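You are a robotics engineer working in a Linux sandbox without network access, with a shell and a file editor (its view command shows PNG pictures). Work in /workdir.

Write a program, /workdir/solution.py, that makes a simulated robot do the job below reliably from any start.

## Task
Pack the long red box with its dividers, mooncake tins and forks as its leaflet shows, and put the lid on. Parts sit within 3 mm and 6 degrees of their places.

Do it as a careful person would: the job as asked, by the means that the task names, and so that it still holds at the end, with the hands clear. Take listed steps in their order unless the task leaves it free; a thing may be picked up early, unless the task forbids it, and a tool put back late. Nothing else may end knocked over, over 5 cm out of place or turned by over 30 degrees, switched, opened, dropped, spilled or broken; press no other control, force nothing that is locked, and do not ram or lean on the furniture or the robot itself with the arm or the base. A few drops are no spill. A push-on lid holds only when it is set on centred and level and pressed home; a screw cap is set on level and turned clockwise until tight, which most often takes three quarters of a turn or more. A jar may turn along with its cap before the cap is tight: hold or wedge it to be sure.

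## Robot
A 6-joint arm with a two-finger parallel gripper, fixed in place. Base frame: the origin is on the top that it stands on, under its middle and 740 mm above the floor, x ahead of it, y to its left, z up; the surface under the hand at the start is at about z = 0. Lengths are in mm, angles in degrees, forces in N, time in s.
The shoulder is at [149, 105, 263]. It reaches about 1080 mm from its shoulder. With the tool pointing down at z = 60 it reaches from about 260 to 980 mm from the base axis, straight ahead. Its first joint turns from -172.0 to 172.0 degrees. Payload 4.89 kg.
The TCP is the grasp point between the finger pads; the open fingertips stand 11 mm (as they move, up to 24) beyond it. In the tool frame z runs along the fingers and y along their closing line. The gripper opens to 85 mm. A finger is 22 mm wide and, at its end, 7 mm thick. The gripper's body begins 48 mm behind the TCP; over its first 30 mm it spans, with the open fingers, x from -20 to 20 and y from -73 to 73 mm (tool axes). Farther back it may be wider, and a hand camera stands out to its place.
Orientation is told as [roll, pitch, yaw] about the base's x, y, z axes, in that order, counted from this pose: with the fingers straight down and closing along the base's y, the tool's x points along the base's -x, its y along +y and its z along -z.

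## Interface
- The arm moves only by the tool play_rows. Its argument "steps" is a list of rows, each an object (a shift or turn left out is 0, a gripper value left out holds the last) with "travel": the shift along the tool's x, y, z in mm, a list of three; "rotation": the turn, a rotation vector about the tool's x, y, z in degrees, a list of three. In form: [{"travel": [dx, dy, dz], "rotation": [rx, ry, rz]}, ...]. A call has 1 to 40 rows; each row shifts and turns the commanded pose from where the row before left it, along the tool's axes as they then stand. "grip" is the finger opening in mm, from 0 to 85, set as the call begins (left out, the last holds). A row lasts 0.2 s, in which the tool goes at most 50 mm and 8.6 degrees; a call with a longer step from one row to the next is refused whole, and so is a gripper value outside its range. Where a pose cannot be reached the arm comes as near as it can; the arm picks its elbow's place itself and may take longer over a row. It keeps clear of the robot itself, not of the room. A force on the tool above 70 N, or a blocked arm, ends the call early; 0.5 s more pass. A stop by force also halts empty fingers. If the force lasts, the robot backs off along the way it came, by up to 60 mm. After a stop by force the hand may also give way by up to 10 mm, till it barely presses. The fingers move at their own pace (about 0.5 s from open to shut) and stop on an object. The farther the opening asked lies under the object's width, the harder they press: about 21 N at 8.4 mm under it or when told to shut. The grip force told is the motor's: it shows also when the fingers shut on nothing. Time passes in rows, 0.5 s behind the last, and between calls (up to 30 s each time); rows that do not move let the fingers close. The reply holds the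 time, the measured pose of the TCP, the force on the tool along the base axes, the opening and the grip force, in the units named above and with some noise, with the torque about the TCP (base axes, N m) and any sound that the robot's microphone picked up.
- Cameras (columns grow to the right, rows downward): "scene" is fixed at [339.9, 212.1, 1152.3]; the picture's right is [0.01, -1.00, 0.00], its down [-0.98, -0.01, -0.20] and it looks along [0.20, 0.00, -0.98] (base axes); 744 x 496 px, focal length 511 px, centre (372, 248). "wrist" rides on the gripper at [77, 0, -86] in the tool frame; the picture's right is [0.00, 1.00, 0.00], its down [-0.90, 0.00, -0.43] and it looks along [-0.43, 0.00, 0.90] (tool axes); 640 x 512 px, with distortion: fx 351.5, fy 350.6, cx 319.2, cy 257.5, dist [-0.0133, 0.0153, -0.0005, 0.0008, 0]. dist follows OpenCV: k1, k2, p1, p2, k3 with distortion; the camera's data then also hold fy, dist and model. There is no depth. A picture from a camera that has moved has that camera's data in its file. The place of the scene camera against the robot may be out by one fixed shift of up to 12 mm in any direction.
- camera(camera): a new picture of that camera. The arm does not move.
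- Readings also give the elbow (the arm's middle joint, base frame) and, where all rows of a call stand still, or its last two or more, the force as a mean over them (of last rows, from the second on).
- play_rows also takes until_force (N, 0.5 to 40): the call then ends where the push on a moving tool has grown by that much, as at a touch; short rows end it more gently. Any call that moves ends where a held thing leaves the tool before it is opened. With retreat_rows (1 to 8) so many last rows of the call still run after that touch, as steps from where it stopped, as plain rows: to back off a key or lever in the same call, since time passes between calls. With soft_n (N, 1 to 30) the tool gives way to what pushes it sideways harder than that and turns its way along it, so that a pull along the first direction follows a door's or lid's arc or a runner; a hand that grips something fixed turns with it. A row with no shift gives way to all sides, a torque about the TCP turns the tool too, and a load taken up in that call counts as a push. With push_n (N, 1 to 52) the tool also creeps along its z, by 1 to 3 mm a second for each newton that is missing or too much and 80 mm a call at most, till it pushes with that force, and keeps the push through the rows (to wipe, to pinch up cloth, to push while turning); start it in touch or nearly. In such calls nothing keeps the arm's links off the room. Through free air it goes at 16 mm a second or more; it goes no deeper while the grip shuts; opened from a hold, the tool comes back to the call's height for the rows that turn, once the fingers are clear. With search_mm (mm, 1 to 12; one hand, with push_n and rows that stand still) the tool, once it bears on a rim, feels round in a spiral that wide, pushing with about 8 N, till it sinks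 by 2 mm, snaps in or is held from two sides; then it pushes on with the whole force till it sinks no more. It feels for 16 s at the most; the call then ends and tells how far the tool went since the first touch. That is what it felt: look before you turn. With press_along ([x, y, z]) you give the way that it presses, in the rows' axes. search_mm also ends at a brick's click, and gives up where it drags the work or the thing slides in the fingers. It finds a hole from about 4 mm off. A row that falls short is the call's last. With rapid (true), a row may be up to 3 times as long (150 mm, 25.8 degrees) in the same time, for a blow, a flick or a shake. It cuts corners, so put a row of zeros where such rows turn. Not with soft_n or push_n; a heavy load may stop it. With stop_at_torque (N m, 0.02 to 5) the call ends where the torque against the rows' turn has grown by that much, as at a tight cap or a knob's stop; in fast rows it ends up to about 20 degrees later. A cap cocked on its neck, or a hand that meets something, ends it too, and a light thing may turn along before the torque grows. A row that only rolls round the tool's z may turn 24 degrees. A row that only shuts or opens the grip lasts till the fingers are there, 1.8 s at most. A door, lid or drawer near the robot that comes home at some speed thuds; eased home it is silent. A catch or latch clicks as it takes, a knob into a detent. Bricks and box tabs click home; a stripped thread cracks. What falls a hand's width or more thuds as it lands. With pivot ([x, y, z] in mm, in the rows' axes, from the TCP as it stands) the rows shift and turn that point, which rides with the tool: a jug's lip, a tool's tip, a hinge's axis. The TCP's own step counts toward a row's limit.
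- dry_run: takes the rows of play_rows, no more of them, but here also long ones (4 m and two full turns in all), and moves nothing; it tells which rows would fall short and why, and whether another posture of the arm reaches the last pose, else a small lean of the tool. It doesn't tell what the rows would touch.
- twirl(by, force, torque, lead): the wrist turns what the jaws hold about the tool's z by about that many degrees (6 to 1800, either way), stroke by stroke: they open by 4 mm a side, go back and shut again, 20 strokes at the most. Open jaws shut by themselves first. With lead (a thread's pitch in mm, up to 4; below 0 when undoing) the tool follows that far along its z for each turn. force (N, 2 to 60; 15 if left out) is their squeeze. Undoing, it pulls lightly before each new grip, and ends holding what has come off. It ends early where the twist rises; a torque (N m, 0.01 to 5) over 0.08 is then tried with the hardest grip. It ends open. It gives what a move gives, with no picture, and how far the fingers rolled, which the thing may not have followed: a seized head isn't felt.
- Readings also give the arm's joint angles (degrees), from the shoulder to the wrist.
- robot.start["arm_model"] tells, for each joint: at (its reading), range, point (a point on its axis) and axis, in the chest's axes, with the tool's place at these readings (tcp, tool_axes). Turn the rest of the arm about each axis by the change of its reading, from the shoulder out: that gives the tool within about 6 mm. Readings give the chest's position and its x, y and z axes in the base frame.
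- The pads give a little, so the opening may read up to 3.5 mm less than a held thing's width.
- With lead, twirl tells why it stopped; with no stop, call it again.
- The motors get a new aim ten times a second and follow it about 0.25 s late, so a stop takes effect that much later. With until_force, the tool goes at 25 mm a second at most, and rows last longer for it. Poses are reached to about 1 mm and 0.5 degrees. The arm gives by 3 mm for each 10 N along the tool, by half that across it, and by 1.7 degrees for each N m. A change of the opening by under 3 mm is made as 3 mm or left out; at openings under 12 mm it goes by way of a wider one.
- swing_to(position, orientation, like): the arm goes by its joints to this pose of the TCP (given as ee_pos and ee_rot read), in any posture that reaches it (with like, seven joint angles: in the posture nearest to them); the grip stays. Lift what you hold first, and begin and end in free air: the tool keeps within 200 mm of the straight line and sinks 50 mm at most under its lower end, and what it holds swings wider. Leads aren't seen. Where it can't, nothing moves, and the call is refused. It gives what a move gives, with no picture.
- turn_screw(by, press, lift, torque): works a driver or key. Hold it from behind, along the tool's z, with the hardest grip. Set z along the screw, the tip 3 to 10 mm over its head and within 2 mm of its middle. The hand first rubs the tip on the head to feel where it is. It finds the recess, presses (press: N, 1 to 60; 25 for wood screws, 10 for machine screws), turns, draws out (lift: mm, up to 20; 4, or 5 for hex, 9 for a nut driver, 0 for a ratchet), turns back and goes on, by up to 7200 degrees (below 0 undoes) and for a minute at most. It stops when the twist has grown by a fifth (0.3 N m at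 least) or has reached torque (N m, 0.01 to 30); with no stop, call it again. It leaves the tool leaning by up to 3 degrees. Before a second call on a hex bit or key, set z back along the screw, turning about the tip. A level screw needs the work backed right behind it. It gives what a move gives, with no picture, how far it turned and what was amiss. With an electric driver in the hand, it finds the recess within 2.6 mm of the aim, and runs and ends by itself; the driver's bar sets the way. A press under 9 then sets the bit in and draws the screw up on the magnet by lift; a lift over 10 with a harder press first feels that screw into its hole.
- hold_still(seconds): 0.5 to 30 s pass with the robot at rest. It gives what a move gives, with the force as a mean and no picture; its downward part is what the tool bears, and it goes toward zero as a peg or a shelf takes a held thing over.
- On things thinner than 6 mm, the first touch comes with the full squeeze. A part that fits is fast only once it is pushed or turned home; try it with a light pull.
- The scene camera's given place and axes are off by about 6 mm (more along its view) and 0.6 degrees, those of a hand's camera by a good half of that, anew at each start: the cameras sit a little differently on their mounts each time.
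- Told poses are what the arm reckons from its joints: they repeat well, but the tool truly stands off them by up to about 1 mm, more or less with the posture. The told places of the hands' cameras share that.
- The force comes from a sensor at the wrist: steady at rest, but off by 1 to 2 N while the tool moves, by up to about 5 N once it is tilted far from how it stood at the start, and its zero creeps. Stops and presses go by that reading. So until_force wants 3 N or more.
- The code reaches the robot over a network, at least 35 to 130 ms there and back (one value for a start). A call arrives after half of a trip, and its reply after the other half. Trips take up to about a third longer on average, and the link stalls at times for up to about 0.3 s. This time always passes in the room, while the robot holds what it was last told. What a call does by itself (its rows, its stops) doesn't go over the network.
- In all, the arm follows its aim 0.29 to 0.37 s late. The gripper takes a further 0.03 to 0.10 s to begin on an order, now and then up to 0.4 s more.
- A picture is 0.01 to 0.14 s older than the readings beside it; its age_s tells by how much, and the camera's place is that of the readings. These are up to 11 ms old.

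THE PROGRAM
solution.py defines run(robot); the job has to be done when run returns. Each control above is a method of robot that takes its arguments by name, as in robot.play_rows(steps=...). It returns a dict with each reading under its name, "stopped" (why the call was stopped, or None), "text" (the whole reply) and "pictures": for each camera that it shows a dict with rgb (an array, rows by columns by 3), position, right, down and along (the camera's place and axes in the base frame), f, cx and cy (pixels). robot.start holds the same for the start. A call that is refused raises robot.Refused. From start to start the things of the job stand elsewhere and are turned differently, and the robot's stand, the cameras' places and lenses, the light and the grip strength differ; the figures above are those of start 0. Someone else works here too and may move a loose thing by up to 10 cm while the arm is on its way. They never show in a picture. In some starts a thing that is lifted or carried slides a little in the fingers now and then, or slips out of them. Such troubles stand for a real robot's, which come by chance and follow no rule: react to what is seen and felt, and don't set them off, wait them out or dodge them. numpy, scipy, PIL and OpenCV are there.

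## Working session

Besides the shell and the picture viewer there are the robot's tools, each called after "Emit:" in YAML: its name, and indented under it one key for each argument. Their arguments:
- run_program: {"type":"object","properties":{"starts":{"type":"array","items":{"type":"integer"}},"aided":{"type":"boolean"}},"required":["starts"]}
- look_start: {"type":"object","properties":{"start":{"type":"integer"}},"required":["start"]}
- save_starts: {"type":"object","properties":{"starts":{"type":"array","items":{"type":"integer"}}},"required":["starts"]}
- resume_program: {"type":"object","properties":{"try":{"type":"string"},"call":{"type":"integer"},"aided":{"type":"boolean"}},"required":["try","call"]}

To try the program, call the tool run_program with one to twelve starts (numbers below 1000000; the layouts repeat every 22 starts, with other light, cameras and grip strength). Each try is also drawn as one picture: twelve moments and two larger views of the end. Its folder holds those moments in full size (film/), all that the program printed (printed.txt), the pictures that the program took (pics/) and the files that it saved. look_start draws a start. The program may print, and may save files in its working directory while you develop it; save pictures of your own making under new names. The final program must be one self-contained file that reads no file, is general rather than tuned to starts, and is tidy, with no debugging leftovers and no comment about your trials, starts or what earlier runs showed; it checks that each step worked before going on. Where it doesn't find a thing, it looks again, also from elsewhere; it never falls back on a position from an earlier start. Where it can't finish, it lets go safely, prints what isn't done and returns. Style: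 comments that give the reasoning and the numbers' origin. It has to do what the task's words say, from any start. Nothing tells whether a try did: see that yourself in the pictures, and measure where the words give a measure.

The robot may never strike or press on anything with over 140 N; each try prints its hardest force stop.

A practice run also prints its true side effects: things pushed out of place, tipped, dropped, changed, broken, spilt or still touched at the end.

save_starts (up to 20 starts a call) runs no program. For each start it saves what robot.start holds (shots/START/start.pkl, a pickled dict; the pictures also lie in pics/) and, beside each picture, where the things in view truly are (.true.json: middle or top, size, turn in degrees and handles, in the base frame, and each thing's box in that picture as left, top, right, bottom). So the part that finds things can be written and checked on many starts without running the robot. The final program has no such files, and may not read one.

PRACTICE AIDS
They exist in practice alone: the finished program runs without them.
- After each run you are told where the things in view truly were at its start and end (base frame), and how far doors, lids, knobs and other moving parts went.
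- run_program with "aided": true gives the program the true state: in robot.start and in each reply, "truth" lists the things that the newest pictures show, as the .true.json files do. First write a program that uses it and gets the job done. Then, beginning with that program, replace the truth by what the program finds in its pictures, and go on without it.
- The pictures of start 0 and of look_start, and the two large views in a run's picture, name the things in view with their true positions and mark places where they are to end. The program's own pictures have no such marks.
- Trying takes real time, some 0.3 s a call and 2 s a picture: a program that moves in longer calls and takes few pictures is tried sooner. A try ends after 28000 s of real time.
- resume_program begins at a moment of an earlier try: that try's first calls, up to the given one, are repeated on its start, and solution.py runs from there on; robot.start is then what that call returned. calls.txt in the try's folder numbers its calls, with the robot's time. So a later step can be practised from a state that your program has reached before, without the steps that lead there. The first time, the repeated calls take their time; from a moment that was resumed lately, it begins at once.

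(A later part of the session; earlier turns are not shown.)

```bash
cd /workdir/dev && cat p1_core.py
```

```text
"""Pack the mooncake gift box as its leaflet shows, and put the lid on.

The leaflet's steps: long divider, three short dividers, gold and red tins,
blue and green tins, fork carton, lid.  Every part goes through one cycle:
look at it from close by, grip it, measure how it sits in the fingers, measure
the box, lower the part under a force guard, let go, and measure where it
stands.  A part that is not in its place goes through the cycle again.

Lengths are in mm, angles in degrees, forces in N.  Poses are 4 x 4 matrices in
the robot's base frame, where the table top is z = 0.  A thing's own frame lies
in the middle of its underside, with x along its length or its lettering.
"""
import itertools

import cv2
import numpy as np
from scipy.ndimage import gaussian_filter1d, minimum_filter1d
from scipy.spatial import ConvexHull, cKDTree
from scipy.spatial.transform import Rotation


class Trouble(Exception):
    """A step did not work; the caller looks again and retries."""


# --------------------------------------------------------------------------
# Poses
# --------------------------------------------------------------------------

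inv = np.linalg.inv
norm = np.linalg.norm


def pose(x=0.0, y=0.0, z=0.0, yaw=0.0, pitch=0.0, roll=0.0):
    result = np.eye(4)
    result[:3, :3] = Rotation.from_euler('xyz', [roll, pitch, yaw], degrees=True).as_matrix()
    result[:3, 3] = x, y, z
    return result


# The tool with its fingers straight down, closing along y.
DOWN = pose(pitch=180)


def apply(frame, points):
    return np.asarray(points, float) @ frame[:3, :3].T + frame[:3, 3]


def shifted(frame, x=0.0, y=0.0, z=0.0):
    """The frame moved along the base axes."""
    result = frame.copy()
    result[..., :3, 3] += x, y, z
    return result


def wrap(angle):
    return (angle + 180) % 360 - 180


def yaw_of(frame):
    return np.degrees(np.arctan2(frame[1, 0], frame[0, 0]))


def tilt_of(frame):
    return np.degrees(np.arccos(np.clip(frame[2, 2], -1, 1)))


def gap(a, b):
    """Distance and angle between two poses."""
    turn = Rotation.from_matrix(a[:3, :3].T @ b[:3, :3]).magnitude()
    return norm(a[:3, 3] - b[:3, 3]), np.degrees(turn)


def line(a, b, step):
    """Poses from a (left out) to b, at most step mm and step / 6 degrees apart."""
    distance, angle = gap(a, b)
    count = max(1, int(np.ceil(max(distance, 6 * angle) / step)))
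    share = np.arange(1, count + 1)[:, None] / count
    turn = Rotation.from_matrix(a[:3, :3].T @ b[:3, :3]).as_rotvec()
    poses = np.tile(np.eye(4), (count, 1, 1))
    poses[:, :3, :3] = a[:3, :3] @ Rotation.from_rotvec(share * turn).as_matrix()
    poses[:, :3, 3] = a[:3, 3] + share * (b[:3, 3] - a[:3, 3])
    return poses


# --------------------------------------------------------------------------
# The arm's geometry
# --------------------------------------------------------------------------

class Kinematics:
    """Closed-form kinematics of the arm in the posture that it starts in.

    Shoulder, elbow and first wrist joint turn about parallel axes, so they form
    a planar chain; the hand hangs at a fixed offset to the left of that plane.
    """

    # The arm meets itself once the elbow is bent by 160 degrees (dry_run), and
    # below 12 degrees it is so nearly stretched that small steps swing it widely.
    ELBOW = (12, 156)
    MAST = np.array([-85, -169])    # the axis of the robot's own mast

    def __init__(self, start):
        model = start['arm_model']
        point = np.array(model['point']) + start['chest position']
        left, across = np.array(model['axis'][1]), np.array(model['axis'][5])
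        wrist = point[5] + across * ((point[6] - point[5]) @ across)

        def in_plane(a, b):
            return norm(np.cross(point[b] - point[a], left))

        self.origin = point[0]
        self.upper, self.fore = in_plane(1, 3), in_plane(3, 4)
        self.link = norm(wrist - point[5])
        self.offset = (wrist - point[0]) @ left
        self.hand = norm(np.array(model['tcp']) + start['chest position'] - wrist)
        self.limits = np.delete(np.array(model['range']), 2, axis=0) + [3, -3]
        self.limits[2] = self.ELBOW

    @staticmethod
    def plane(q1):
        """Unit vectors ahead in the arm's plane and to the left of it."""
        cos, sin = np.cos(q1), np.sin(q1)
        return np.stack([cos, sin, 0 * q1], -1), np.stack([-sin, cos, 0 * q1], -1)

    def joints(self, tools):
        """Joint angles for an array of tool poses; NaN where out of reach."""
        axis_x, axis_z = tools[:, :3, 0], tools[:, :3, 2]
        wrist = tools[:, :3, 3] - self.hand * axis_z - self.origin
        with np.errstate(invalid='ignore'):
            q1 = (np.arctan2(wrist[:, 1], wrist[:, 0])
                  - np.arcsin(self.offset / norm(wrist[:, :2], axis=1)))
            ahead, left = self.plane(q1)
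            link = np.cross(axis_z, left)
            link /= norm(link, axis=1)[:, None]
            end = wrist - self.link * link
            reach, rise = (end * ahead).sum(1), end[:, 2]
            q3 = np.arccos((reach ** 2 + rise ** 2 - self.upper ** 2 - self.fore ** 2)
                           / (2 * self.upper * self.fore))
            q2 = np.arctan2(reach, rise) - np.arctan2(self.fore * np.sin(q3),
                                                      self.upper + self.fore * np.cos(q3))
            q4 = q2 + q3 + np.arctan2(link[:, 2], (link * ahead).sum(1))
            q5 = np.arccos((axis_z * left).sum(1))
            q6 = np.arctan2(-(axis_x * np.cross(axis_z, link)).sum(1), -(axis_x * link).sum(1))
            q = np.degrees(np.stack([q1, q2, q3, q4, q5, q6], 1))
            # 90 mm keeps the wrist housing in front of the base column.
            good = ((q >= self.limits[:, 0]) & (q <= self.limits[:, 1])).all(1) & (reach > 90)
        q[~good | self.meets_mast(q)] = np.nan
        return q

    def meets_mast(self, q):
        """The distances are where dry_run refuses; the forearm is thickest at its ends."""
        elbow, end, _, left = self.chain(q)
        share = np.linspace(0, 1, 11)
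        forearm = elbow[:, None, :2] + share[:, None] * (end - elbow)[:, None, :2]
        least = np.interp(share, (0.2, 0.3, 0.6, 0.7), (87, 70, 70, 94))
        return ((norm(forearm - self.MAST, axis=2) < least).any(1)
                | (norm((elbow + 60 * left)[:, :2] - self.MAST, axis=1) < 112))

    def chain(self, q):
        """Elbow, forearm's end, wrist link's direction and the plane's left."""
        q = np.radians(q)
        ahead, left = self.plane(q[:, 0])

        def along(angle):
            return ahead * np.sin(angle)[:, None] + np.outer(np.cos(angle), [0, 0, 1])

        elbow = self.origin + self.upper * along(q[:, 1])
        end = elbow + self.fore * along(q[:, 1] + q[:, 2])
        return elbow, end, along(np.pi / 2 + q[:, 1] + q[:, 2] - q[:, 3]), left

    def tools(self, q):
        """Tool poses for an array of joint angles."""
        _, end, link, left = self.chain(q)
        q5, q6 = np.radians(q[:, 4:5]), np.radians(q[:, 5:6])
        axis_z = left * np.cos(q5) + np.cross(left, link) * np.sin(q5)
        axis_x = -link * np.cos(q6) - np.cross(axis_z, link) * np.sin(q6)
        tcp = end + self.offset * left + self.link * link + self.hand * axis_z
        poses = np.tile(np.eye(4), (len(q), 1, 1))
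        poses[:, :3] = np.stack([axis_x, np.cross(axis_z, axis_x), axis_z, tcp], 2)
        return poses

    def radius(self, point):
        return norm(np.asarray(point)[:2] - self.origin[:2])


def fingertip(opening):
    """How far the fingertips stand beyond the TCP.

    Each finger swings on a 57.5 mm link, which gives the 11 mm told for the
    open hand and the 24 mm at which shut fingers touch the table.
    """
    return np.sqrt(57.5 ** 2 - (opening / 2 - 5.5) ** 2) - 33


def hand_spheres(opening):
    """The hand as spheres (x, y, z, radius) in the tool frame.

    The fingers are traced closely, as they work next to other things.  The
    rest is measured in scene pictures and has about 5 mm to spare.
    """
    half, tip = opening / 2, fingertip(opening)
    knee = np.array([56 + opening * 0.07, -64 - opening * 0.28])
    knuckle = np.array([half + 25, tip - 51])
    outline = [(half + 1, tip - 1, 1), (half + 6, tip - 1, 1), (half + 6, tip - 9, 4),
               (half + 8, tip - 19, 6), (half + 10, tip - 30, 6), (half + 15, tip - 41, 8),
               (*knuckle, 9), (*(knuckle + knee) / 2, 9), (*knee, 10)]
    fingers = [(x * (11 - min(radius, 4)), side * y, z, radius)
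               for y, z, radius in outline for side in (-1, 1) for x in (-1, 0, 1)]
    body = [(0, 0, z, 44) for z in (-100, -135, -170, -205)]
    return np.array(fingers + body + [(0, 0, -242, 58), (83, 0, -97, 27), (55, 0, -108, 16),
                                      (-44, 0, -100, 32)], float)


class Solid:
    """An obstacle: a block, or a cylinder about its z, that stands on its frame."""

    def __init__(self, frame, size, is_round=False):
        self.into = inv(frame)
        self.half = np.array(size, float) / 2
        self.is_round = is_round

    def distance(self, points):
        local = np.abs(apply(self.into, points) - [0, 0, self.half[2]])
        if self.is_round:
            out = np.stack([norm(local[..., :2], axis=-1), local[..., 2]], -1) - self.half[1:]
        else:
            out = local - self.half
        return norm(np.maximum(out, 0), axis=-1) + np.minimum(out.max(-1), 0)

    def hides(self, eye, points):
        """Which points lie behind the solid's block, or within a millimetre of that."""
        middle = np.array([0, 0, self.half[2]])
        return is_blocked(apply(self.into, eye) - middle, apply(self.into, points) - middle,
                          -self.half - 1, self.half + 1)[1]


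# The table, and the robot's own plate, base column and mast as the scene camera shows them.
FIXED_SOLIDS = [Solid(pose(z=-100), (4000, 4000, 100)),
                Solid(pose(28, -38, 60), (275, 355, 45)),
                Solid(pose(60, 0, 100), (160, 160, 240), True),
                Solid(pose(*Kinematics.MAST, 100), (90, 90, 1200), True)]


def clearance(kin, tools, opening, solids, load=None):
    """Least distance from the arm, hand and load to the solids, for each tool pose.

    It is minus infinity for a pose out of reach.  load holds points of a carried
    thing in the tool frame.
    """
    q = kin.joints(tools)
    reachable = ~np.isnan(q[:, 0])
    result = np.full(len(tools), -np.inf)
    if not reachable.any():
        return result
    tools = tools[reachable]
    spheres = hand_spheres(opening)
    if load is not None:
        spheres = np.vstack([spheres, np.column_stack([load, np.zeros(len(load))])])
    hand = spheres[:, :3] @ tools[:, :3, :3].transpose(0, 2, 1) + tools[:, None, :3, 3]
    elbow, end, _, left = kin.chain(q[reachable])
    # The forearm and the two wrist housings are about 45 mm in radius; 58 leaves a margin.
    links = np.stack([end + (elbow - end) * share for share in (0, 0.2, 0.4, 0.6, 0.8)]
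                     + [end + left * side for side in (-20, 65, kin.offset)], 1)
    least = np.min([(solid.distance(hand) - spheres[:, 3]).min(1)
                    for solid in FIXED_SOLIDS + solids], 0)
    for solid in FIXED_SOLIDS[:1] + solids:
        least = np.minimum(least, solid.distance(links).min(1) - 58)
    # The upper arm (radius 62) runs beside the plane, on the same side as the hand.
    upper = (elbow - kin.origin)[:, None]
    away = hand - (kin.origin + kin.offset * left)[:, None]
    share = np.clip((away * upper).sum(2, keepdims=True) / kin.upper ** 2, 0, 1)
    own = (norm(away - share * upper, axis=2) - spheres[:, 3]).min(1) - 62
    result[reachable] = np.minimum(least, own)
    return result


# --------------------------------------------------------------------------
# Moving
# --------------------------------------------------------------------------

class Arm:
    """Moves the tool.  Rows always start from the measured pose, so errors don't add up."""

    FAST = 45           # mm a row; the limits are 50 mm and 8.6 degrees
    TOUCH = 6.0         # N; the moving sensor's noise reaches 4 N
    MARGIN = 12         # mm kept from everything while travelling

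    def __init__(self, robot):
        self.robot = robot
        self.kin = Kinematics(robot.start)
        self.read(robot.start)

    def read(self, reply):
        self.reply = reply
        self.tool = pose(*reply['ee_pos'], *reply['ee_rot'][::-1]) @ DOWN
        self.opening = reply['opening']
        self.force = np.array(reply.get('mean force', reply['wrist_force']))

    def play(self, poses, rest=2, **options):
        """Runs through the poses and rests; tells whether the call was stopped early.

        Two still rows let the lagging arm settle, which pictures need.
        """
        rows, last = [], self.tool
        for target in poses:
            step = inv(last) @ target
            rows.append({'travel': step[:3, 3].tolist(),
                         'rotation': Rotation.from_matrix(step[:3, :3]).as_rotvec(degrees=True).tolist()})
            last = target
        rows += [{'travel': [0, 0, 0]}] * rest
        for first in range(0, len(rows), 40):
            self.read(self.robot.play_rows(steps=rows[first:first + 40], **options))
            if self.reply['stopped']:
                return True
        return False

    def grip(self, opening):
        self.play([], rest=3, grip=float(opening))

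    def move(self, goal, step=15):
        """A straight move through free air."""
        if self.play(line(self.tool, goal, step)) or gap(self.tool, goal)[0] > 6:
            raise Trouble(f"a move ended early: {self.reply['stopped'] or 'out of reach'}")

    def settle(self, goal):
        """Moves to the goal and takes out the millimetre that a move may miss by."""
        for _ in range(4):
            distance, angle = gap(self.tool, goal)
            if distance < 0.3 and angle < 0.17:
                break
            self.move(goal, 10)

    def feel(self, goal, step, limit=TOUCH):
        """Moves straight until something pushes back; tells whether it got to the goal.

        The force stop also trips on noise.  That happens anywhere, whereas a real
        obstacle stops the tool twice at the same place.
        """
        stopped_at = None
        while self.play(line(self.tool, goal, step), until_force=limit):
            if 'as much as was asked' not in self.reply['stopped']:
                raise Trouble(f"a guarded move ended: {self.reply['stopped']}")
            if gap(self.tool, goal)[0] < 2.5:
                break
            if stopped_at is not None and gap(self.tool, stopped_at)[0] < 1.5:
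                return False
            stopped_at = self.tool
        return True

    def raised(self, tool, height):
        """The pose lifted to that height, and drawn in or out as far as reach requires."""
        out = tool[:2, 3] - self.kin.origin[:2]
        lift = max(0, height - tool[2, 3])
        for share in (0, 0.3, -0.3, 0.7, -0.7, 1.2):
            lifted = shifted(tool, *(-share * lift * out / norm(out)), lift)
            if not np.isnan(self.kin.joints(lifted[None])).any():
                return lifted
        return None

    def crossing(self, a, b, bow):
        """Poses from a to b, turned as the joints would, which avoids the wrist's end stops.

        With bow 0 the TCP goes straight; with 1 it follows the joints' arc round the base.
        """
        ends = self.kin.joints(np.array([a, b]))
        count = max(1, int(gap(a, b)[0] / self.FAST))
        while True:
            share = np.linspace(0, 1, count + 1)[:, None]
            poses = self.kin.tools(ends[0] + share * (ends[1] - ends[0]))
            straight = a[:3, 3] + share * (b[:3, 3] - a[:3, 3])
            poses[:, :3, 3] = straight + [bow, bow, 0] * (poses[:, :3, 3] - straight)
            longest = (np.array([gap(p, n) for p, n in zip(poses, poses[1:])]) / [self.FAST, 8]).max()
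            if longest <= 1:
                return poses[1:]
            count = int(count * longest) + 1

    def route(self, goal, solids, load=None):
        """The lowest clear way up, across and down to the goal, or None.

        Low is best: a thing that slips out then has the least way to fall.
        """
        start = self.tool

        def room(poses):
            return clearance(self.kin, poses, max(self.opening, 0), solids, load)

        # Where an end lies closer to something than the margin, the way only must not get worse.
        need = np.minimum(room(np.array([start, goal])) - 1, self.MARGIN)
        for height in np.arange(min(start[2, 3], goal[2, 3]), 520, 15):
            a, b = self.raised(start, height), self.raised(goal, height)
            if a is None or b is None:
                continue
            up, down = line(start, a, 25), line(b, goal, 25)
            if room(up).min() < need[0] or room(down).min() < need[1]:
                continue
            # Only a short crossing may be as tight as its ends.
            least = max(need.min(), 1) if gap(a, b)[0] < 60 else self.MARGIN
            for bow in (0, 0.5, 1):
                across = self.crossing(a, b, bow)
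                between = np.concatenate([line(p, n, 15) for p, n in zip([a, *across], across)])
                if room(between).min() >= least:
                    # Each leg's last pose is repeated, as the lagging arm would cut the corner.
                    legs = (start, up), (a, across), (b, down)
                    return [p for first, leg in legs if max(gap(first, leg[-1])) > 0.05 or len(leg) > 1
                            for p in (*leg, leg[-1])]
        return None

    def travel(self, goal, solids, load=None):
        way = self.route(goal, solids, load)
        if way is None:
            raise Trouble('there is no clear way for the arm')
        if self.play(way, rest=1) or gap(self.tool, goal)[0] > 10:
            raise Trouble(f"a move ended early: {self.reply['stopped'] or 'out of reach'}")
```

```bash
cd /workdir/dev && cat p2_vision.py
```

```text
# --------------------------------------------------------------------------
# Pictures
# --------------------------------------------------------------------------

# The table's wood, which is the background of every thing.
WOOD = np.float32([190, 158, 115])


def twist(step):
    """The pose for a small shift (mm) and turn (rotation vector, degrees)."""
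    result = pose(*step[:3])
    result[:3, :3] = Rotation.from_rotvec(step[3:], degrees=True).as_matrix()
    return result


def blur(image, sigma):
    return cv2.GaussianBlur(image, (0, 0), sigma)


def hues(rgb):
    """Shares of red and blue, which shadows hardly change, and a little of the brightness."""
    total = rgb.sum(-1) + 30
    return np.stack([(rgb[..., 0] + 10) / total, 2 * (rgb[..., 2] + 10) / total,
                     0.12 * np.log(total)], -1)


def is_blocked(eye, points, low, high):
    """Which lines of sight through the points cross a block, and which do so before the point."""
    with np.errstate(divide='ignore', invalid='ignore'):
        a, b = (low - eye) / (points - eye), (high - eye) / (points - eye)
    enter, leave = np.minimum(a, b).max(-1), np.maximum(a, b).min(-1)
    return enter < leave, (enter < leave) & (enter < 1) & (leave > 0)


class View:
    """A picture without lens distortion.  Its fourth channel is 1 where the room is seen."""

    def __init__(self, picture, mount=np.eye(4)):
        self.told = pose(*picture['position'])
        axes = np.column_stack([picture['right'], picture['down'], picture['along']])
        self.told[:3, :3] = Rotation.from_matrix(axes).as_matrix()
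        self.camera = self.told @ mount
        self.focal = picture['f']
        self.lens = np.array([[self.focal, 0, picture['cx']],
                              [0, picture.get('fy', self.focal), picture['cy']], [0, 0, 1]])
        rgb = picture['rgb'].astype(np.float32)
        maps = cv2.initUndistortRectifyMap(self.lens, np.array(picture.get('dist', [0.0] * 5)), None,
                                           self.lens, rgb.shape[1::-1], cv2.CV_32FC1)
        self.image = cv2.remap(np.dstack([rgb, np.ones_like(rgb[..., 0])]), *maps, cv2.INTER_CUBIC)
        np.clip(self.image, 0, 255, out=self.image)

    @property
    def eye(self):
        return self.camera[:3, 3]

    def pixels(self, points):
        local = apply(inv(self.camera), points) @ self.lens.T
        return (local[..., :2] / np.maximum(local[..., 2:], 1)).astype(np.float32)

    def pixel_size(self, points):
        return norm(points - self.eye, axis=-1) / self.focal

    def hide(self, points, margin=3):
        """Masks what a convex thing covers."""
        mask = np.zeros(self.image.shape[:2], np.uint8)
        hull = cv2.convexHull(np.round(self.pixels(points)).astype(np.int32))
        cv2.fillConvexPoly(mask, hull, 1)
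        cv2.polylines(mask, [hull], True, 1, 2 * margin)
        self.image[..., 3] *= 1 - mask

    def hide_hand(self, tool, opening):
        """Masks the fingers and the palm; their outlines are traced in wrist pictures."""
        half, tip = opening / 2, fingertip(opening)
        pad = [(11, half, tip), (11, half + 7, tip), (11, half, tip - 38), (11, half + 14, tip - 22),
               (11, half + 20, tip - 42)]
        links = [(19, half + 2, tip - 42), (19, half + 34, tip - 42), (19, 5, -66), (19, 75, -80)]
        for side in (-1, 1):
            for outline in (pad, links):
                self.hide(apply(tool, [(x * face, y * side, z)
                                       for x, y, z in outline for face in (-1, 1)]))
        self.hide(apply(tool, list(itertools.product((-30, 32), (-40, 40), (-64, -80)))))

    def at(self, points):
        """Colours at a table of points, and whether they are seen."""
        values = cv2.remap(self.image, self.pixels(points), None, cv2.INTER_LINEAR)
        return values[..., :3], values[..., 3] > 0.95

    def plan(self, frame, count, step):
        """The frame's xy plane as seen from above: (2 * count + 1) samples each way."""
        finer = int(np.clip(np.ceil(step / self.pixel_size(frame[:3, 3])), 1, 4))
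        size = 2 * np.array(count) + 1
        first = -np.array(count) * step - step * (1 - 1 / finer) / 2
        grid = [[step / finer, 0, first[0]], [0, step / finer, first[1]], [0, 0, 1]]
        warp = self.lens @ (inv(self.camera) @ frame)[:3, [0, 1, 3]] @ grid
        values = cv2.warpPerspective(self.image, warp, tuple(size * finer),
                                     flags=cv2.INTER_LINEAR | cv2.WARP_INVERSE_MAP)
        values = cv2.resize(values, tuple(size), interpolation=cv2.INTER_AREA)
        return values[..., :3], values[..., 3] > 0.95


# --------------------------------------------------------------------------
# What the things look like.  All sizes are measured in rectified close-ups.
# --------------------------------------------------------------------------

def strokes(text, x=0.0):
    """Polylines from 'x,y x,y ...; x,y ...', moved along x."""
    return [np.array([pair.split(',') for pair in part.split()], float) + [x, 0]
            for part in text.split(';')]


def scallops(radius, x=0.0):
    """The mooncake outline of twelve arcs; radius is that of their tips."""
    angle = np.radians(np.arange(0, 360.1, 2.5))
    length = radius * (0.9 + 0.1 * np.abs(np.cos(6 * angle)))
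    return np.column_stack([x + length * np.cos(angle), length * np.sin(angle)])


def rectangle(x, y):
    return np.array([(x, y), (-x, y), (-x, -y), (x, -y), (x, y)], float)


def relief(image, seen, fine, coarse):
    """Local contrast alone, so that glare and shadow drop out; the widths are in samples."""
    mask = np.float32(seen)

    def mean(values, width):
        return blur(values * mask, width) / np.maximum(blur(mask, width), 1e-3)

    band = mean(image, fine) - mean(image, coarse)
    # Less than 2 % of the ink's contrast is noise.
    return mask * band / np.sqrt(mean(band ** 2, 2 * coarse) + 0.02 ** 2)


class Pattern:
    """A template for searching a level plane; features turns a plan view into its like."""

    def __init__(self, template, features, level, step):
        self.template, self.features, self.level, self.step = template, features, level, step

    def spot(self, view, frame, radius, yaws, most=1):
        """The likeliest places round the frame, as (likeness, frame), the best first."""
        shape = self.template.shape[1::-1]
        corner = np.array(shape) // 2
        count = int(radius / self.step + norm(corner))
        plan = self.features(*view.plan(frame @ pose(z=self.level), (count, count), self.step))
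        hits = []
        for yaw in yaws:
            turned = cv2.warpAffine(plan, cv2.getRotationMatrix2D((count, count), yaw, 1),
                                    plan.shape[:2], borderMode=cv2.BORDER_REPLICATE)
            # Likeness is 1 for the same pattern at the same contrast, so faint ones don't count.
            spread = (cv2.blur(turned ** 2, shape) - cv2.blur(turned, shape) ** 2
                      + self.template.var((0, 1)))[corner[1]:-corner[1], corner[0]:-corner[0]]
            likeness = (cv2.matchTemplate(turned, self.template, cv2.TM_CCOEFF)
                        * 2 / (np.atleast_3d(spread).sum(2) * np.prod(shape)))
            x, y = np.meshgrid(*[np.arange(c - count, count - c + 1) * self.step for c in corner])
            likeness[np.hypot(x, y) > radius] = -1
            for _ in range(most):
                _, best, _, (column, row) = cv2.minMaxLoc(likeness)
                cv2.circle(likeness, (column, row), int(corner[1]), -1, -1)
                hits.append((best, frame @ pose(yaw=yaw) @ pose(x[row, column], y[row, column])))
        kept = []
        for hit in sorted(hits, key=lambda hit: -hit[0]):
            if len(kept) < most and not any(
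                    (np.abs(inv(other) @ hit[1])[:2, 3] < corner * self.step).all() for _, other in kept):
                kept.append(hit)
        return kept


class Kind:
    """A kind of thing: its size and colour, and how it is searched for."""

    is_round = False

    def __init__(self, name, size, colour):
        self.name, self.size, self.colour = name, np.array(size, float), np.float32(colour)

    def __str__(self):
        return self.name

    def places(self, step, margin):
        """A grid in the thing's xy plane, out to a margin round it."""
        count = np.ceil((self.size[:2] / 2 + margin) / step)
        return np.dstack(np.meshgrid(*[np.arange(-n, n + 1) * step for n in count]))

    def covers(self, places, margin=0.0):
        if self.is_round:
            return norm(places[..., :2], axis=-1) < self.size[0] / 2 + margin
        return (np.abs(places[..., :2]) < self.size[:2] / 2 + margin).all(-1)

    def spot(self, view, centre, radius, most):
        """Candidates within a radius of the centre and on its level, as (likeness, frame)."""
        return self.pattern.spot(view, pose(*centre), radius, self.yaws, most)

    def corners(self):
        if self.is_round:
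            angle = np.radians(np.arange(0, 360, 30))
            outline = np.column_stack([np.cos(angle), np.sin(angle)]) * self.size[:2] / 2
        else:
            outline = rectangle(*self.size[:2] / 2)[:4]
        return np.array([(x, y, z) for x, y in outline for z in (0, self.size[2])])

    def solid(self, frame):
        return Solid(frame, self.size, self.is_round)


class Printed(Kind):
    """A thing that is measured by the print on its top."""

    GOOD = 0.65             # correlation with the print; other things stay under 0.55
    yaws = range(0, 360, 6)
    turns = [turn + nudge for turn in (0, 180) for nudge in range(-9, 10, 3)]

    def __init__(self, name, size, colour, ink, lines, detail, bare=0):
        """lines holds (width, polylines); detail is the step at which the print is sampled;
        bare is the radius of a middle part that is left out."""
        super().__init__(name, size, colour)
        self.contrast, self.lines, self.detail = np.float32(ink) - self.colour, lines, detail
        places = self.places(detail, 0)
        self.print = self.inked(places)
        self.face = self.covers(places, -1.2) & (norm(places, axis=-1) >= bare)
        self.points = np.dstack([places, np.full(self.face.shape, self.size[2])])
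        places = self.places(2.5 * detail, -2)
        self.pattern = Pattern(relief(self.inked(places), self.covers(places), 1.2, 3),
                               lambda rgb, seen: relief(self.inkiness(rgb), seen, 0.8, 3),
                               self.size[2], 2.5 * detail)

    def inked(self, places):
        """How much ink each place bears; drawn eight times as fine, for true line widths."""
        step = (places[0, 1, 0] - places[0, 0, 0]) / 8
        canvas = np.zeros(np.array(places.shape[:2]) * 8, np.uint8)
        for width, polylines in self.lines:
            curves = [np.int32(np.round((curve - places[0, 0]) / step + 3.5)) for curve in polylines]
            cv2.polylines(canvas, curves, False, 1, max(1, round(width / step) - 1))
        return cv2.resize(np.float32(canvas), places.shape[1::-1], interpolation=cv2.INTER_AREA)

    def inkiness(self, rgb):
        return rgb @ self.contrast / (self.contrast @ self.contrast)

    def evidence(self, view, frame, reach, screens=()):
        """Compares the picture with the print, both blurred to match the reach (pixels)."""
        top = frame @ pose(z=self.size[2])
        rgb, seen = view.plan(top, np.array(self.face.shape[::-1]) // 2, self.detail)
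        seen &= self.face
        if seen.sum() < 0.15 * self.face.sum():
            return NO_EVIDENCE
        pixel = view.pixel_size(top[:3, 3]) / self.detail
        sigma = max(0.4 * reach * pixel, 0.7)
        found = relief(self.inkiness(rgb), seen, sigma, sigma + 5)
        wanted = relief(blur(self.print, pixel), seen, sigma, sigma + 5)
        seen = cv2.erode(np.uint8(seen), None) > 0
        slope = np.dstack(np.gradient((found + wanted) / 2, self.detail)[::-1])[seen]
        points, found, wanted = self.points[seen], found[seen], wanted[seen]
        # A point that rises moves across the plan view, away from the camera.
        ray = points - apply(inv(frame), view.eye)
        normals = np.column_stack([slope, -(slope * ray[:, :2]).sum(1) / ray[:, 2]])
        quality = found @ wanted / (norm(found) * norm(wanted) + 1e-6)
        # Blurred neighbours tell the same, so they share their weight.
        return points, normals / sigma, (wanted - found) / sigma, quality

    def measure(self, view, frame, radius=12):
        """The frame of a level thing near the guess, and the quality of the match."""
        frame = self.pattern.spot(view, frame, radius, self.turns)[0][1]
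        return fit(self, [view], frame, reaches=(4, 3, 2, 2))[:2]


class Tin(Printed):
    GOOD = 0.8              # a tin gives 0.85 to 0.99, the ring of another kind up to 0.7
    is_round = True
    yaws = 0, 45, 90, 135
    turns = range(0, 360, 10)

    def __init__(self, name, colour, ink, lettering):
        super().__init__(f'{name} tin', (51, 51, 42), colour, ink,
                         [(2.1, [scallops(21.1)]), (1.6, strokes(lettering))], 0.5)

    def has_hue(self, view, frame):
        """Whether the ground inside the ring has about this tin's hue, which glare leaves as it is."""
        ground = np.pad(scallops(16.5), ((0, 0), (0, 1)), constant_values=self.size[2])
        tint = np.median(view.at(apply(frame, [ground]))[0][0], 0)
        return tint.std() > 3 and np.corrcoef(tint, self.colour)[0, 1] > 0.5

    def spot(self, view, centre, radius, most):
        return [(likeness, frame) for likeness, frame in super().spot(view, centre, radius, 12)
                if likeness > 0.25 and self.has_hue(view, frame)][:most]

    def measure(self, view, frame, radius=12):
        """The ring fits every 30 degrees and every kind of tin, so the lettering decides."""
        frame = super().measure(view, frame, radius)[0]
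        rivals = [(tin, frame @ pose(yaw=turn))
                  for tin in TINS if tin.has_hue(view, frame) for turn in range(0, 360, 30)]
        tin, frame = max(rivals, key=lambda rival: rival[0].evidence(view, rival[1], 1)[3],
                         default=(None, frame))
        return fit(self, [view], frame, reaches=(2, 2))[:2] if tin is self else (frame, 0.0)


class Plain(Kind):
    """A thing that is measured by the outline of its blocks."""

    GOOD = 0.55             # share of the outline that is found within a pixel

    def __init__(self, name, size, colour, channel, blocks=None):
        """channel weighs red, green and blue so that the thing outshines what is round it;
        blocks holds (half length, half width, foot, top)."""
        super().__init__(name, size, colour)
        self.channel = np.float32(channel)
        self.blocks = [(np.array([-x, -y, foot]), np.array([x, y, top])) for x, y, foot, top
                       in blocks or [(*self.size[:2] / 2, 0, self.size[2])]]
        edges = []
        for number, (low, high) in enumerate(self.blocks):
            for axis, first, second in itertools.product(range(3), (-1, 1), (-1, 1)):
                along, a, b = np.roll(np.eye(3), -axis, 0) * [[1], [first], [second]]
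                half = (high - low) / 2
                # Each sample is averaged along its edge and stays off the corners.
                span = min(1.5, half[axis] / 5)
                last = half[axis] - 3 * span
                for s in np.linspace(-last, last, max(5, int(last / 2))):
                    edges.append([(low + high) / 2 + half * (a + b) + s * along,
                                  along * span, a, b, [number] * 3])
        self.points, self.along, self.side_a, self.side_b, owner = np.array(edges).transpose(1, 0, 2)
        self.owner = owner[:, 0]

    def evidence(self, view, frame, reach, screens=()):
        """Looks for the outline within the reach (pixels); screens are solids that may hide it."""
        eye = apply(inv(frame), view.eye)
        ray = self.points - eye
        keep = (ray * self.side_a).sum(1) * (ray * self.side_b).sum(1) < 0
        for number, (low, high) in enumerate(self.blocks):
            keep &= (self.owner == number) | ~is_blocked(eye, self.points, low - 0.7, high + 0.7)[0]
        for solid in screens:
            keep &= ~solid.hides(view.eye, apply(frame, self.points))
        if not keep.any():
            return NO_EVIDENCE
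        points, along, ray = self.points[keep], self.along[keep], ray[keep]
        normals = np.cross(along, ray)
        outward = np.sign((normals * (self.side_a + self.side_b)[keep]).sum(1))
        normals *= (outward / norm(normals, axis=1))[:, None]
        pixel = (norm(ray, axis=1) / view.focal)[:, None]
        offsets = np.arange(-reach - 2.5, reach + 2.6, 0.25)
        across = points[:, None] + (normals * pixel)[:, None] * offsets[:, None]
        samples = [view.at(apply(frame, across + k * along[:, None])) for k in (-1, -0.5, 0, 0.5, 1)]
        profile = np.mean([rgb @ self.channel for rgb, _ in samples], 0)
        seen = np.all([visible for _, visible in samples], 0)
        fall = -4 * gaussian_filter1d(profile, 3, order=1)
        fall[~minimum_filter1d(seen, 21) | (np.abs(offsets) > reach)] = 0
        # Of two edges the nearer counts for more.
        peak = (fall * (1 - 0.5 * (offsets / reach) ** 2)).argmax(1)
        rows = np.arange(len(peak))
        for _ in range(3):
            peak = np.clip(peak, 1, len(offsets) - 2)
            peak += np.argmax([fall[rows, peak + k] for k in (-1, 0, 1)], 0) - 1
        peak = np.clip(peak, 1, len(offsets) - 2)
        a, b, c = (fall[rows, peak + k] for k in (-1, 0, 1))
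        offset = offsets[peak] + np.clip((a - c) / (a - 2 * b + c - 1e-6) / 8, -0.25, 0.25)
        # Wood grain and noise make slopes of up to 4 grey levels a pixel.
        good = (b > 5) & (a > 0) & (c > 0)
        quality = (good & (np.abs(offset) < 1)).sum() / max(seen[:, len(offsets) // 2].sum(), 20)
        return points[good], (normals / pixel)[good], offset[good], quality

    def measure(self, view, frame):
        """The frame of a level thing near the guess, and the quality of the match."""
        frame, quality, error = fit(self, [view], frame)
        # Edges that all run one way leave the place open.
        return frame, quality if error[:2].max() < 0.6 else 0.0


class Box(Plain):
    yaws = range(0, 180, 6)

    def __init__(self):
        super().__init__('box', (302, 145, 34), (115, 45, 45), (0, -1, 0),
                         [(151, 72.3, 0, 12), (146.1, 67.1, 12, 34)])
        portrait = np.where(self.covers(self.places(5, 12))[..., None], self.colour, WOOD)
        self.pattern = Pattern(hues(portrait),
                               lambda rgb, seen: hues(np.where(seen[..., None], rgb, WOOD)), 22, 5)


def gold_lines(kind, lines, level, step):
    """A pattern of dividers; lines holds the middle (x, y) and the length of each."""
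    places = kind.places(step, 14)
    drawn = np.float32(sum((np.abs(places - (x, y)) < (length / 2, 3)).all(-1) for x, y, length in lines))
    return Pattern(relief(drawn, np.ones_like(drawn), 1.2, 4),
                   lambda rgb, seen: relief((rgb[..., 1] - rgb[..., 2]) / 400, seen, 0.8, 4), level, step)


class Divider(Plain):
    yaws = range(0, 180, 2)

    def __init__(self, name, length):
        super().__init__(name, (length, 3, 26), (200, 155, 60), (0, 1, -1))
        self.pattern = gold_lines(self, [(0, 0, length)], 20, 2)


class Holder(Kind):
    """The tray that the dividers stand in; it is known by them."""

    yaws = range(0, 360, 3)

    def __init__(self, slots):
        super().__init__('divider holder', (300, 112, 13), (195, 185, 168))
        self.slots = [(kind, pose(x, y, 5)) for kind, x, y in slots]
        self.pattern = gold_lines(self, [(x, y, kind.size[0]) for kind, x, y in slots], 23, 4)


# Points on a thing, a direction for each, how far it has to move that way, and the match's quality.
NO_EVIDENCE = np.zeros((0, 3)), np.zeros((0, 3)), np.zeros(0), 0.0

PALE_GOLD = (245, 215, 115)
RED = Tin('red', (200, 35, 30), PALE_GOLD,
          '-11.9,5.4 -1.9,5.4; -10.3,2.6 -3.5,2.6 -3.5,-1.2 -10.3,-1.2 -10.3,2.6; -9.1,-2.2 -8.3,-5.2;'
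          '-4.5,-2.2 -5.7,-5.2; -12.5,-6 -1.5,-6; 1.9,5.4 3.7,4; 1.3,1.6 3.1,0.2; 1.5,-6 3.9,-2.2;'
          '8.3,6 8.3,-1.4; 6.1,3.6 4.9,-0.4; 10.5,3.8 12.3,0.2; 11.9,-0.4 9.3,-4.2 4.9,-6.6')
GOLD = Tin('gold', (215, 160, 50), (130, 30, 15),
           '-11.4,5.5 -2,5.5; -7.2,5.5 -8.8,-5.9; -10.8,0.3 -3.6,0.3 -3.6,-5.9; -12.2,-5.9 -1,-5.9;'
           '4.8,6.3 1.4,0.7; 3.2,2.9 3.2,-6.5; 6.6,3.1 11.8,3.1; 5.6,-4.3 12.8,-4.3')
GREEN = Tin('green', (45, 120, 70), PALE_GOLD,
            '-2.1,6.1 -10.3,4.9; -12.1,3.1 -1.5,3.1; -6.9,5.3 -6.9,-0.7; -12.3,-0.9 -6.9,3.1 -1.3,-0.9;'
            '-9.7,-1.5 -3.9,-1.5 -3.9,-6.7 -9.7,-6.7 -9.7,-1.5; -9.7,-4.1 -3.9,-4.1; 6.9,6.3 6.9,-6.5;'
            '1.5,0.3 12.5,0.3; 3.1,4.7 4.9,2.3; 10.9,4.7 8.9,2.3; 1.7,-5.1 6.9,0 12.3,-5.1')
BLUE = Tin('blue', (40, 75, 140), PALE_GOLD,
           '-11.3,4 -3.9,4; -7.3,6.4 -7.3,1.6; -12.5,1.4 -1.5,1.4; -2.7,5.8 -6.9,1 -12.5,-2.8;'
           '-8.3,-0.6 -8.3,-5.8 -2.3,-6 -2.1,-4.4; -3.5,-1.2 -8.3,-3.2; 1.3,3.4 12.3,3.4;'
           '1.9,-0.4 7.1,-0.4; 4.5,-0.4 4.5,-4.6; 1.3,-5.4 7.5,-3.8; 10.3,6 11.9,4.6;'
           '7.9,6.2 8.7,-0.6 10.5,-4.6 12.1,-6.2 12.5,-4')
TINS = RED, GOLD, GREEN, BLUE

CARTON = Printed('fork carton', (122, 24, 38), (235, 220, 185), (170, 60, 50), [
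    (0.8, [rectangle(58.4, 9.5)]),
    (1.6, strokes(
        '-32.8,2.3 -34.5,3.8 -38,3.8 -40,1.5 -40,-1.5 -38,-3.8 -34.5,-3.8 -32.8,-2.3;'
        '-31,-3.7 -27.7,3.7 -24.4,-3.7; -30,-1.4 -25.4,-1.4;'
        '-21.2,3.7 -21.2,-3.7; -16.2,3.7 -21,-1; -19,0.5 -15.7,-3.7;'
        '-7.1,3.6 -12.4,3.6 -12.4,-3.6 -6.9,-3.6; -12.4,0 -7.5,0;'
        '4.3,3.6 -0.8,3.6 -0.8,-3.7; -0.8,-0.3 4.1,-0.3;'
        '8.6,3.7 11.6,3.7 13.6,1.5 13.6,-1.5 11.6,-3.7 8.6,-3.7 6.6,-1.5 6.6,1.5 8.6,3.7;'
        '16.6,-3.7 16.6,3.6 21,3.6 22.2,1.5 21,-0.4 16.6,-0.4; 20.2,-0.4 22.3,-3.7;'
        '25.4,3.7 25.4,-3.7; 30.4,3.7 25.6,-1; 27.6,0.5 30.9,-3.7;'
        '39.8,2.4 38.5,3.8 35.5,3.8 34.4,2 35.5,0.6 39,-0.4 40.2,-2 39,-3.8 35.5,-3.8 34,-2.4'))], 0.5)

LID = Printed('lid', (302, 145, 40), (200, 40, 35), PALE_GOLD, [
    (1.6, [rectangle(143.4, 64.5)]),
    (4.8, [scallops(41.6, -99.2), scallops(41.6, 99.2)]),
    (69.4, strokes('0,0 0,0')),
    (3.8, strokes('-10.8,-14.4 -6.6,-6.9 -6.3,12.9 8.1,12.9 8.1,-12.9 4.8,-13.8; -6.3,4.5 8.1,4.5;'
                  '-6.3,-3.9 8.1,-3.9', -99.2)
     + strokes('-7.5,14.7 -12.6,4.2; -9.6,8.7 -3,8.7 -5.1,4.5; -8.4,3.6 -8.4,-12 -3,-7.8;'
               '0.6,14.1 2.7,9; 10.5,14.1 8.1,9; -1.5,6.3 13.2,6.3; -2.7,-1.8 14.1,-1.8;'
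               '2.7,6.3 2.4,-6.9 -0.9,-14.4; 9.3,6.3 9.3,-14.1', 99.2))], 1.0, bare=28)

BOX = Box()
FLOOR = 6                   # height of the box's floor
PARTITION = 112.8           # x of the wall between the box's main bay and its fork bay
LONG, SHORT = Divider('long divider', 254), Divider('short divider', 128)
HOLDER = Holder([(LONG, 0, 42), (SHORT, -75, 7), (SHORT, 75, 7), (SHORT, 75, -28)])


# --------------------------------------------------------------------------
# Finding and measuring
# --------------------------------------------------------------------------

def levers(points, normals):
    """How far each point moves along its normal for a shift (mm) and turn (degrees)."""
    return np.hstack([normals, np.radians(np.cross(points, normals))])


def solve(rows, offsets, spread, drift, reach):
    """Least squares that lets outliers go, held near the first guess by its spread.

    Returns the step and its covariance.  Inliers lie within 0.4 pixels.
    """
    stiffness = np.diag((0.4 / np.array(spread, float)) ** 2)
    weights = np.ones(len(offsets))
    for width in np.geomspace(reach, max(0.5, reach / 8), 5):
        system = rows.T @ (rows * weights[:, None]) + stiffness
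        step = np.linalg.solve(system, rows.T @ (weights * offsets) - stiffness @ drift)
        weights = 1 / (1 + ((offsets - rows @ step) / width) ** 2) ** 2
    return step, 0.4 ** 2 * inv(system)


# Spreads of x, y, z, roll, pitch and yaw round a first guess.
STANDING = 20, 20, 1e-3, 1e-3, 1e-3, 10     # it stands on a known level
RESTING = 10, 10, 5, 5, 5, 10               # it may also have caught on something


def fit(kind, views, frame, spread=STANDING, reaches=(12, 8, 5, 3, 2, 2), screens=(), pivot=None):
    """Moves the frame till the thing matches the views.

    Returns it with the quality of the match, and with the standard deviations
    that are left.  The spread is about the pivot, or about the thing's middle.
    """
    pivot = kind.size * [0, 0, 0.5] if pivot is None else np.array(pivot)
    drift = np.zeros(6)
    for reach in reaches:
        points, normals, offsets, quality = zip(*[kind.evidence(view, frame, reach, screens)
                                                  for view in views])
        step, covariance = solve(levers(np.vstack(points) - pivot, np.vstack(normals)),
                                 np.concatenate(offsets), spread, drift, reach)
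        frame = frame @ pose(*pivot) @ twist(step) @ pose(*-pivot)
        drift += step
    return frame, np.mean(quality), np.sqrt(np.diag(covariance))


def calibrate(views, box):
    """The wrist camera's true pose against the told one, and the box's frame.

    The box is seen from several sides, and only the right mounting makes the
    views agree.  The mounting is off by some 4 mm and 0.4 degrees.
    """
    mount, drift = np.eye(4), np.zeros(12)
    for reach in (14, 10, 6, 3, 2, 2):
        rows, offsets, quality = [], [], []
        for view in views:
            view.camera = view.told @ mount
            points, normals, offset, share = BOX.evidence(view, box, reach)
            seen = inv(view.camera) @ box
            rows.append(np.hstack([levers(points, normals),
                                   -levers(apply(seen, points), normals @ seen[:3, :3].T)]))
            offsets.append(offset)
            quality.append(share)
        step, _ = solve(np.vstack(rows), np.concatenate(offsets), STANDING + (4, 4, 4, 0.4, 0.4, 0.4),
                        drift, reach)
        box, mount, drift = box @ twist(step[:6]), mount @ twist(step[6:]), drift + step
    for view in views:
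        view.camera = view.told @ mount
    return mount, box, min(quality)


def partition_shown(view, box):
    """How clearly the light top edge of the fork bay's partition shows at the box's +x end."""
    x, y = np.meshgrid(PARTITION + np.array([-4, 0, 4]), np.arange(-55, 56, 5))
    rgb, seen = view.at(apply(box, np.dstack([x, y, np.full(x.shape, BOX.size[2])])))
    ridge = rgb[:, 1, 0] - rgb[:, ::2, 0].max(1)
    return np.median(np.where(seen.all(1), ridge, 0))


def stereo(views):
    """Points of the room that neighbouring views agree on, found by sweeping through depth."""
    def grain(view):
        light = np.log(view.image[..., :3].sum(2) + 40)
        # A hidden pixel gets a value that matches nothing.
        return np.where(cv2.erode(view.image[..., 3], np.ones((7, 7))) > 0.95,
                        blur(light, 0.8) - blur(light, 3), 9).astype(np.float32)

    first, own = views[0], grain(views[0])
    others = [(inv(view.camera) @ first.camera, grain(view)) for view in views[1:]]
    # Inverse depths from 1100 mm to 170 mm, one pixel of shift apart.
    step = 1 / (first.focal * max(norm(seen[:3, 3]) for seen, _ in others))
    nearness = np.arange(1 / 1100, 1 / 170, step)
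    costs = np.zeros((len(nearness), *own.shape), np.float32)
    for cost, near in zip(costs, nearness):
        for seen, other in others:
            warp = first.lens @ (seen[:3, :3] + np.outer(seen[:3, 3], [0, 0, near])) @ inv(first.lens)
            moved = cv2.warpPerspective(other, warp, own.shape[::-1], borderValue=9,
                                        flags=cv2.INTER_LINEAR | cv2.WARP_INVERSE_MAP)
            cost += cv2.blur(np.abs(moved - own), (7, 7)) / len(others)
    texture = cv2.blur(np.abs(own), (7, 7))
    row, column = np.nonzero((texture > 0.012) & (texture < 0.4) & (np.abs(own) > 0.7 * texture))
    costs, index = costs[:, row, column], np.arange(len(row))
    best = np.clip(costs.argmin(0), 1, len(nearness) - 2)
    a, b, c = (costs[best + k, index] for k in (-1, 0, 1))
    costs[np.abs(np.arange(len(nearness))[:, None] - best) < 3] = 9
    # A match counts if it is close, and far better than at any other depth.
    sure = (b < 0.5 * texture[row, column]) & (b < 0.55 * costs.min(0)) & (np.maximum(a, c) < 0.5)
    near = nearness[best] + step * np.clip((a - c) / (2 * (np.maximum(a, c) - b) + 1e-9), -1, 1)
    rays = np.column_stack([column, row, np.ones(len(row))]) @ inv(first.lens).T
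    return apply(first.camera, (rays / near[:, None])[sure])
```

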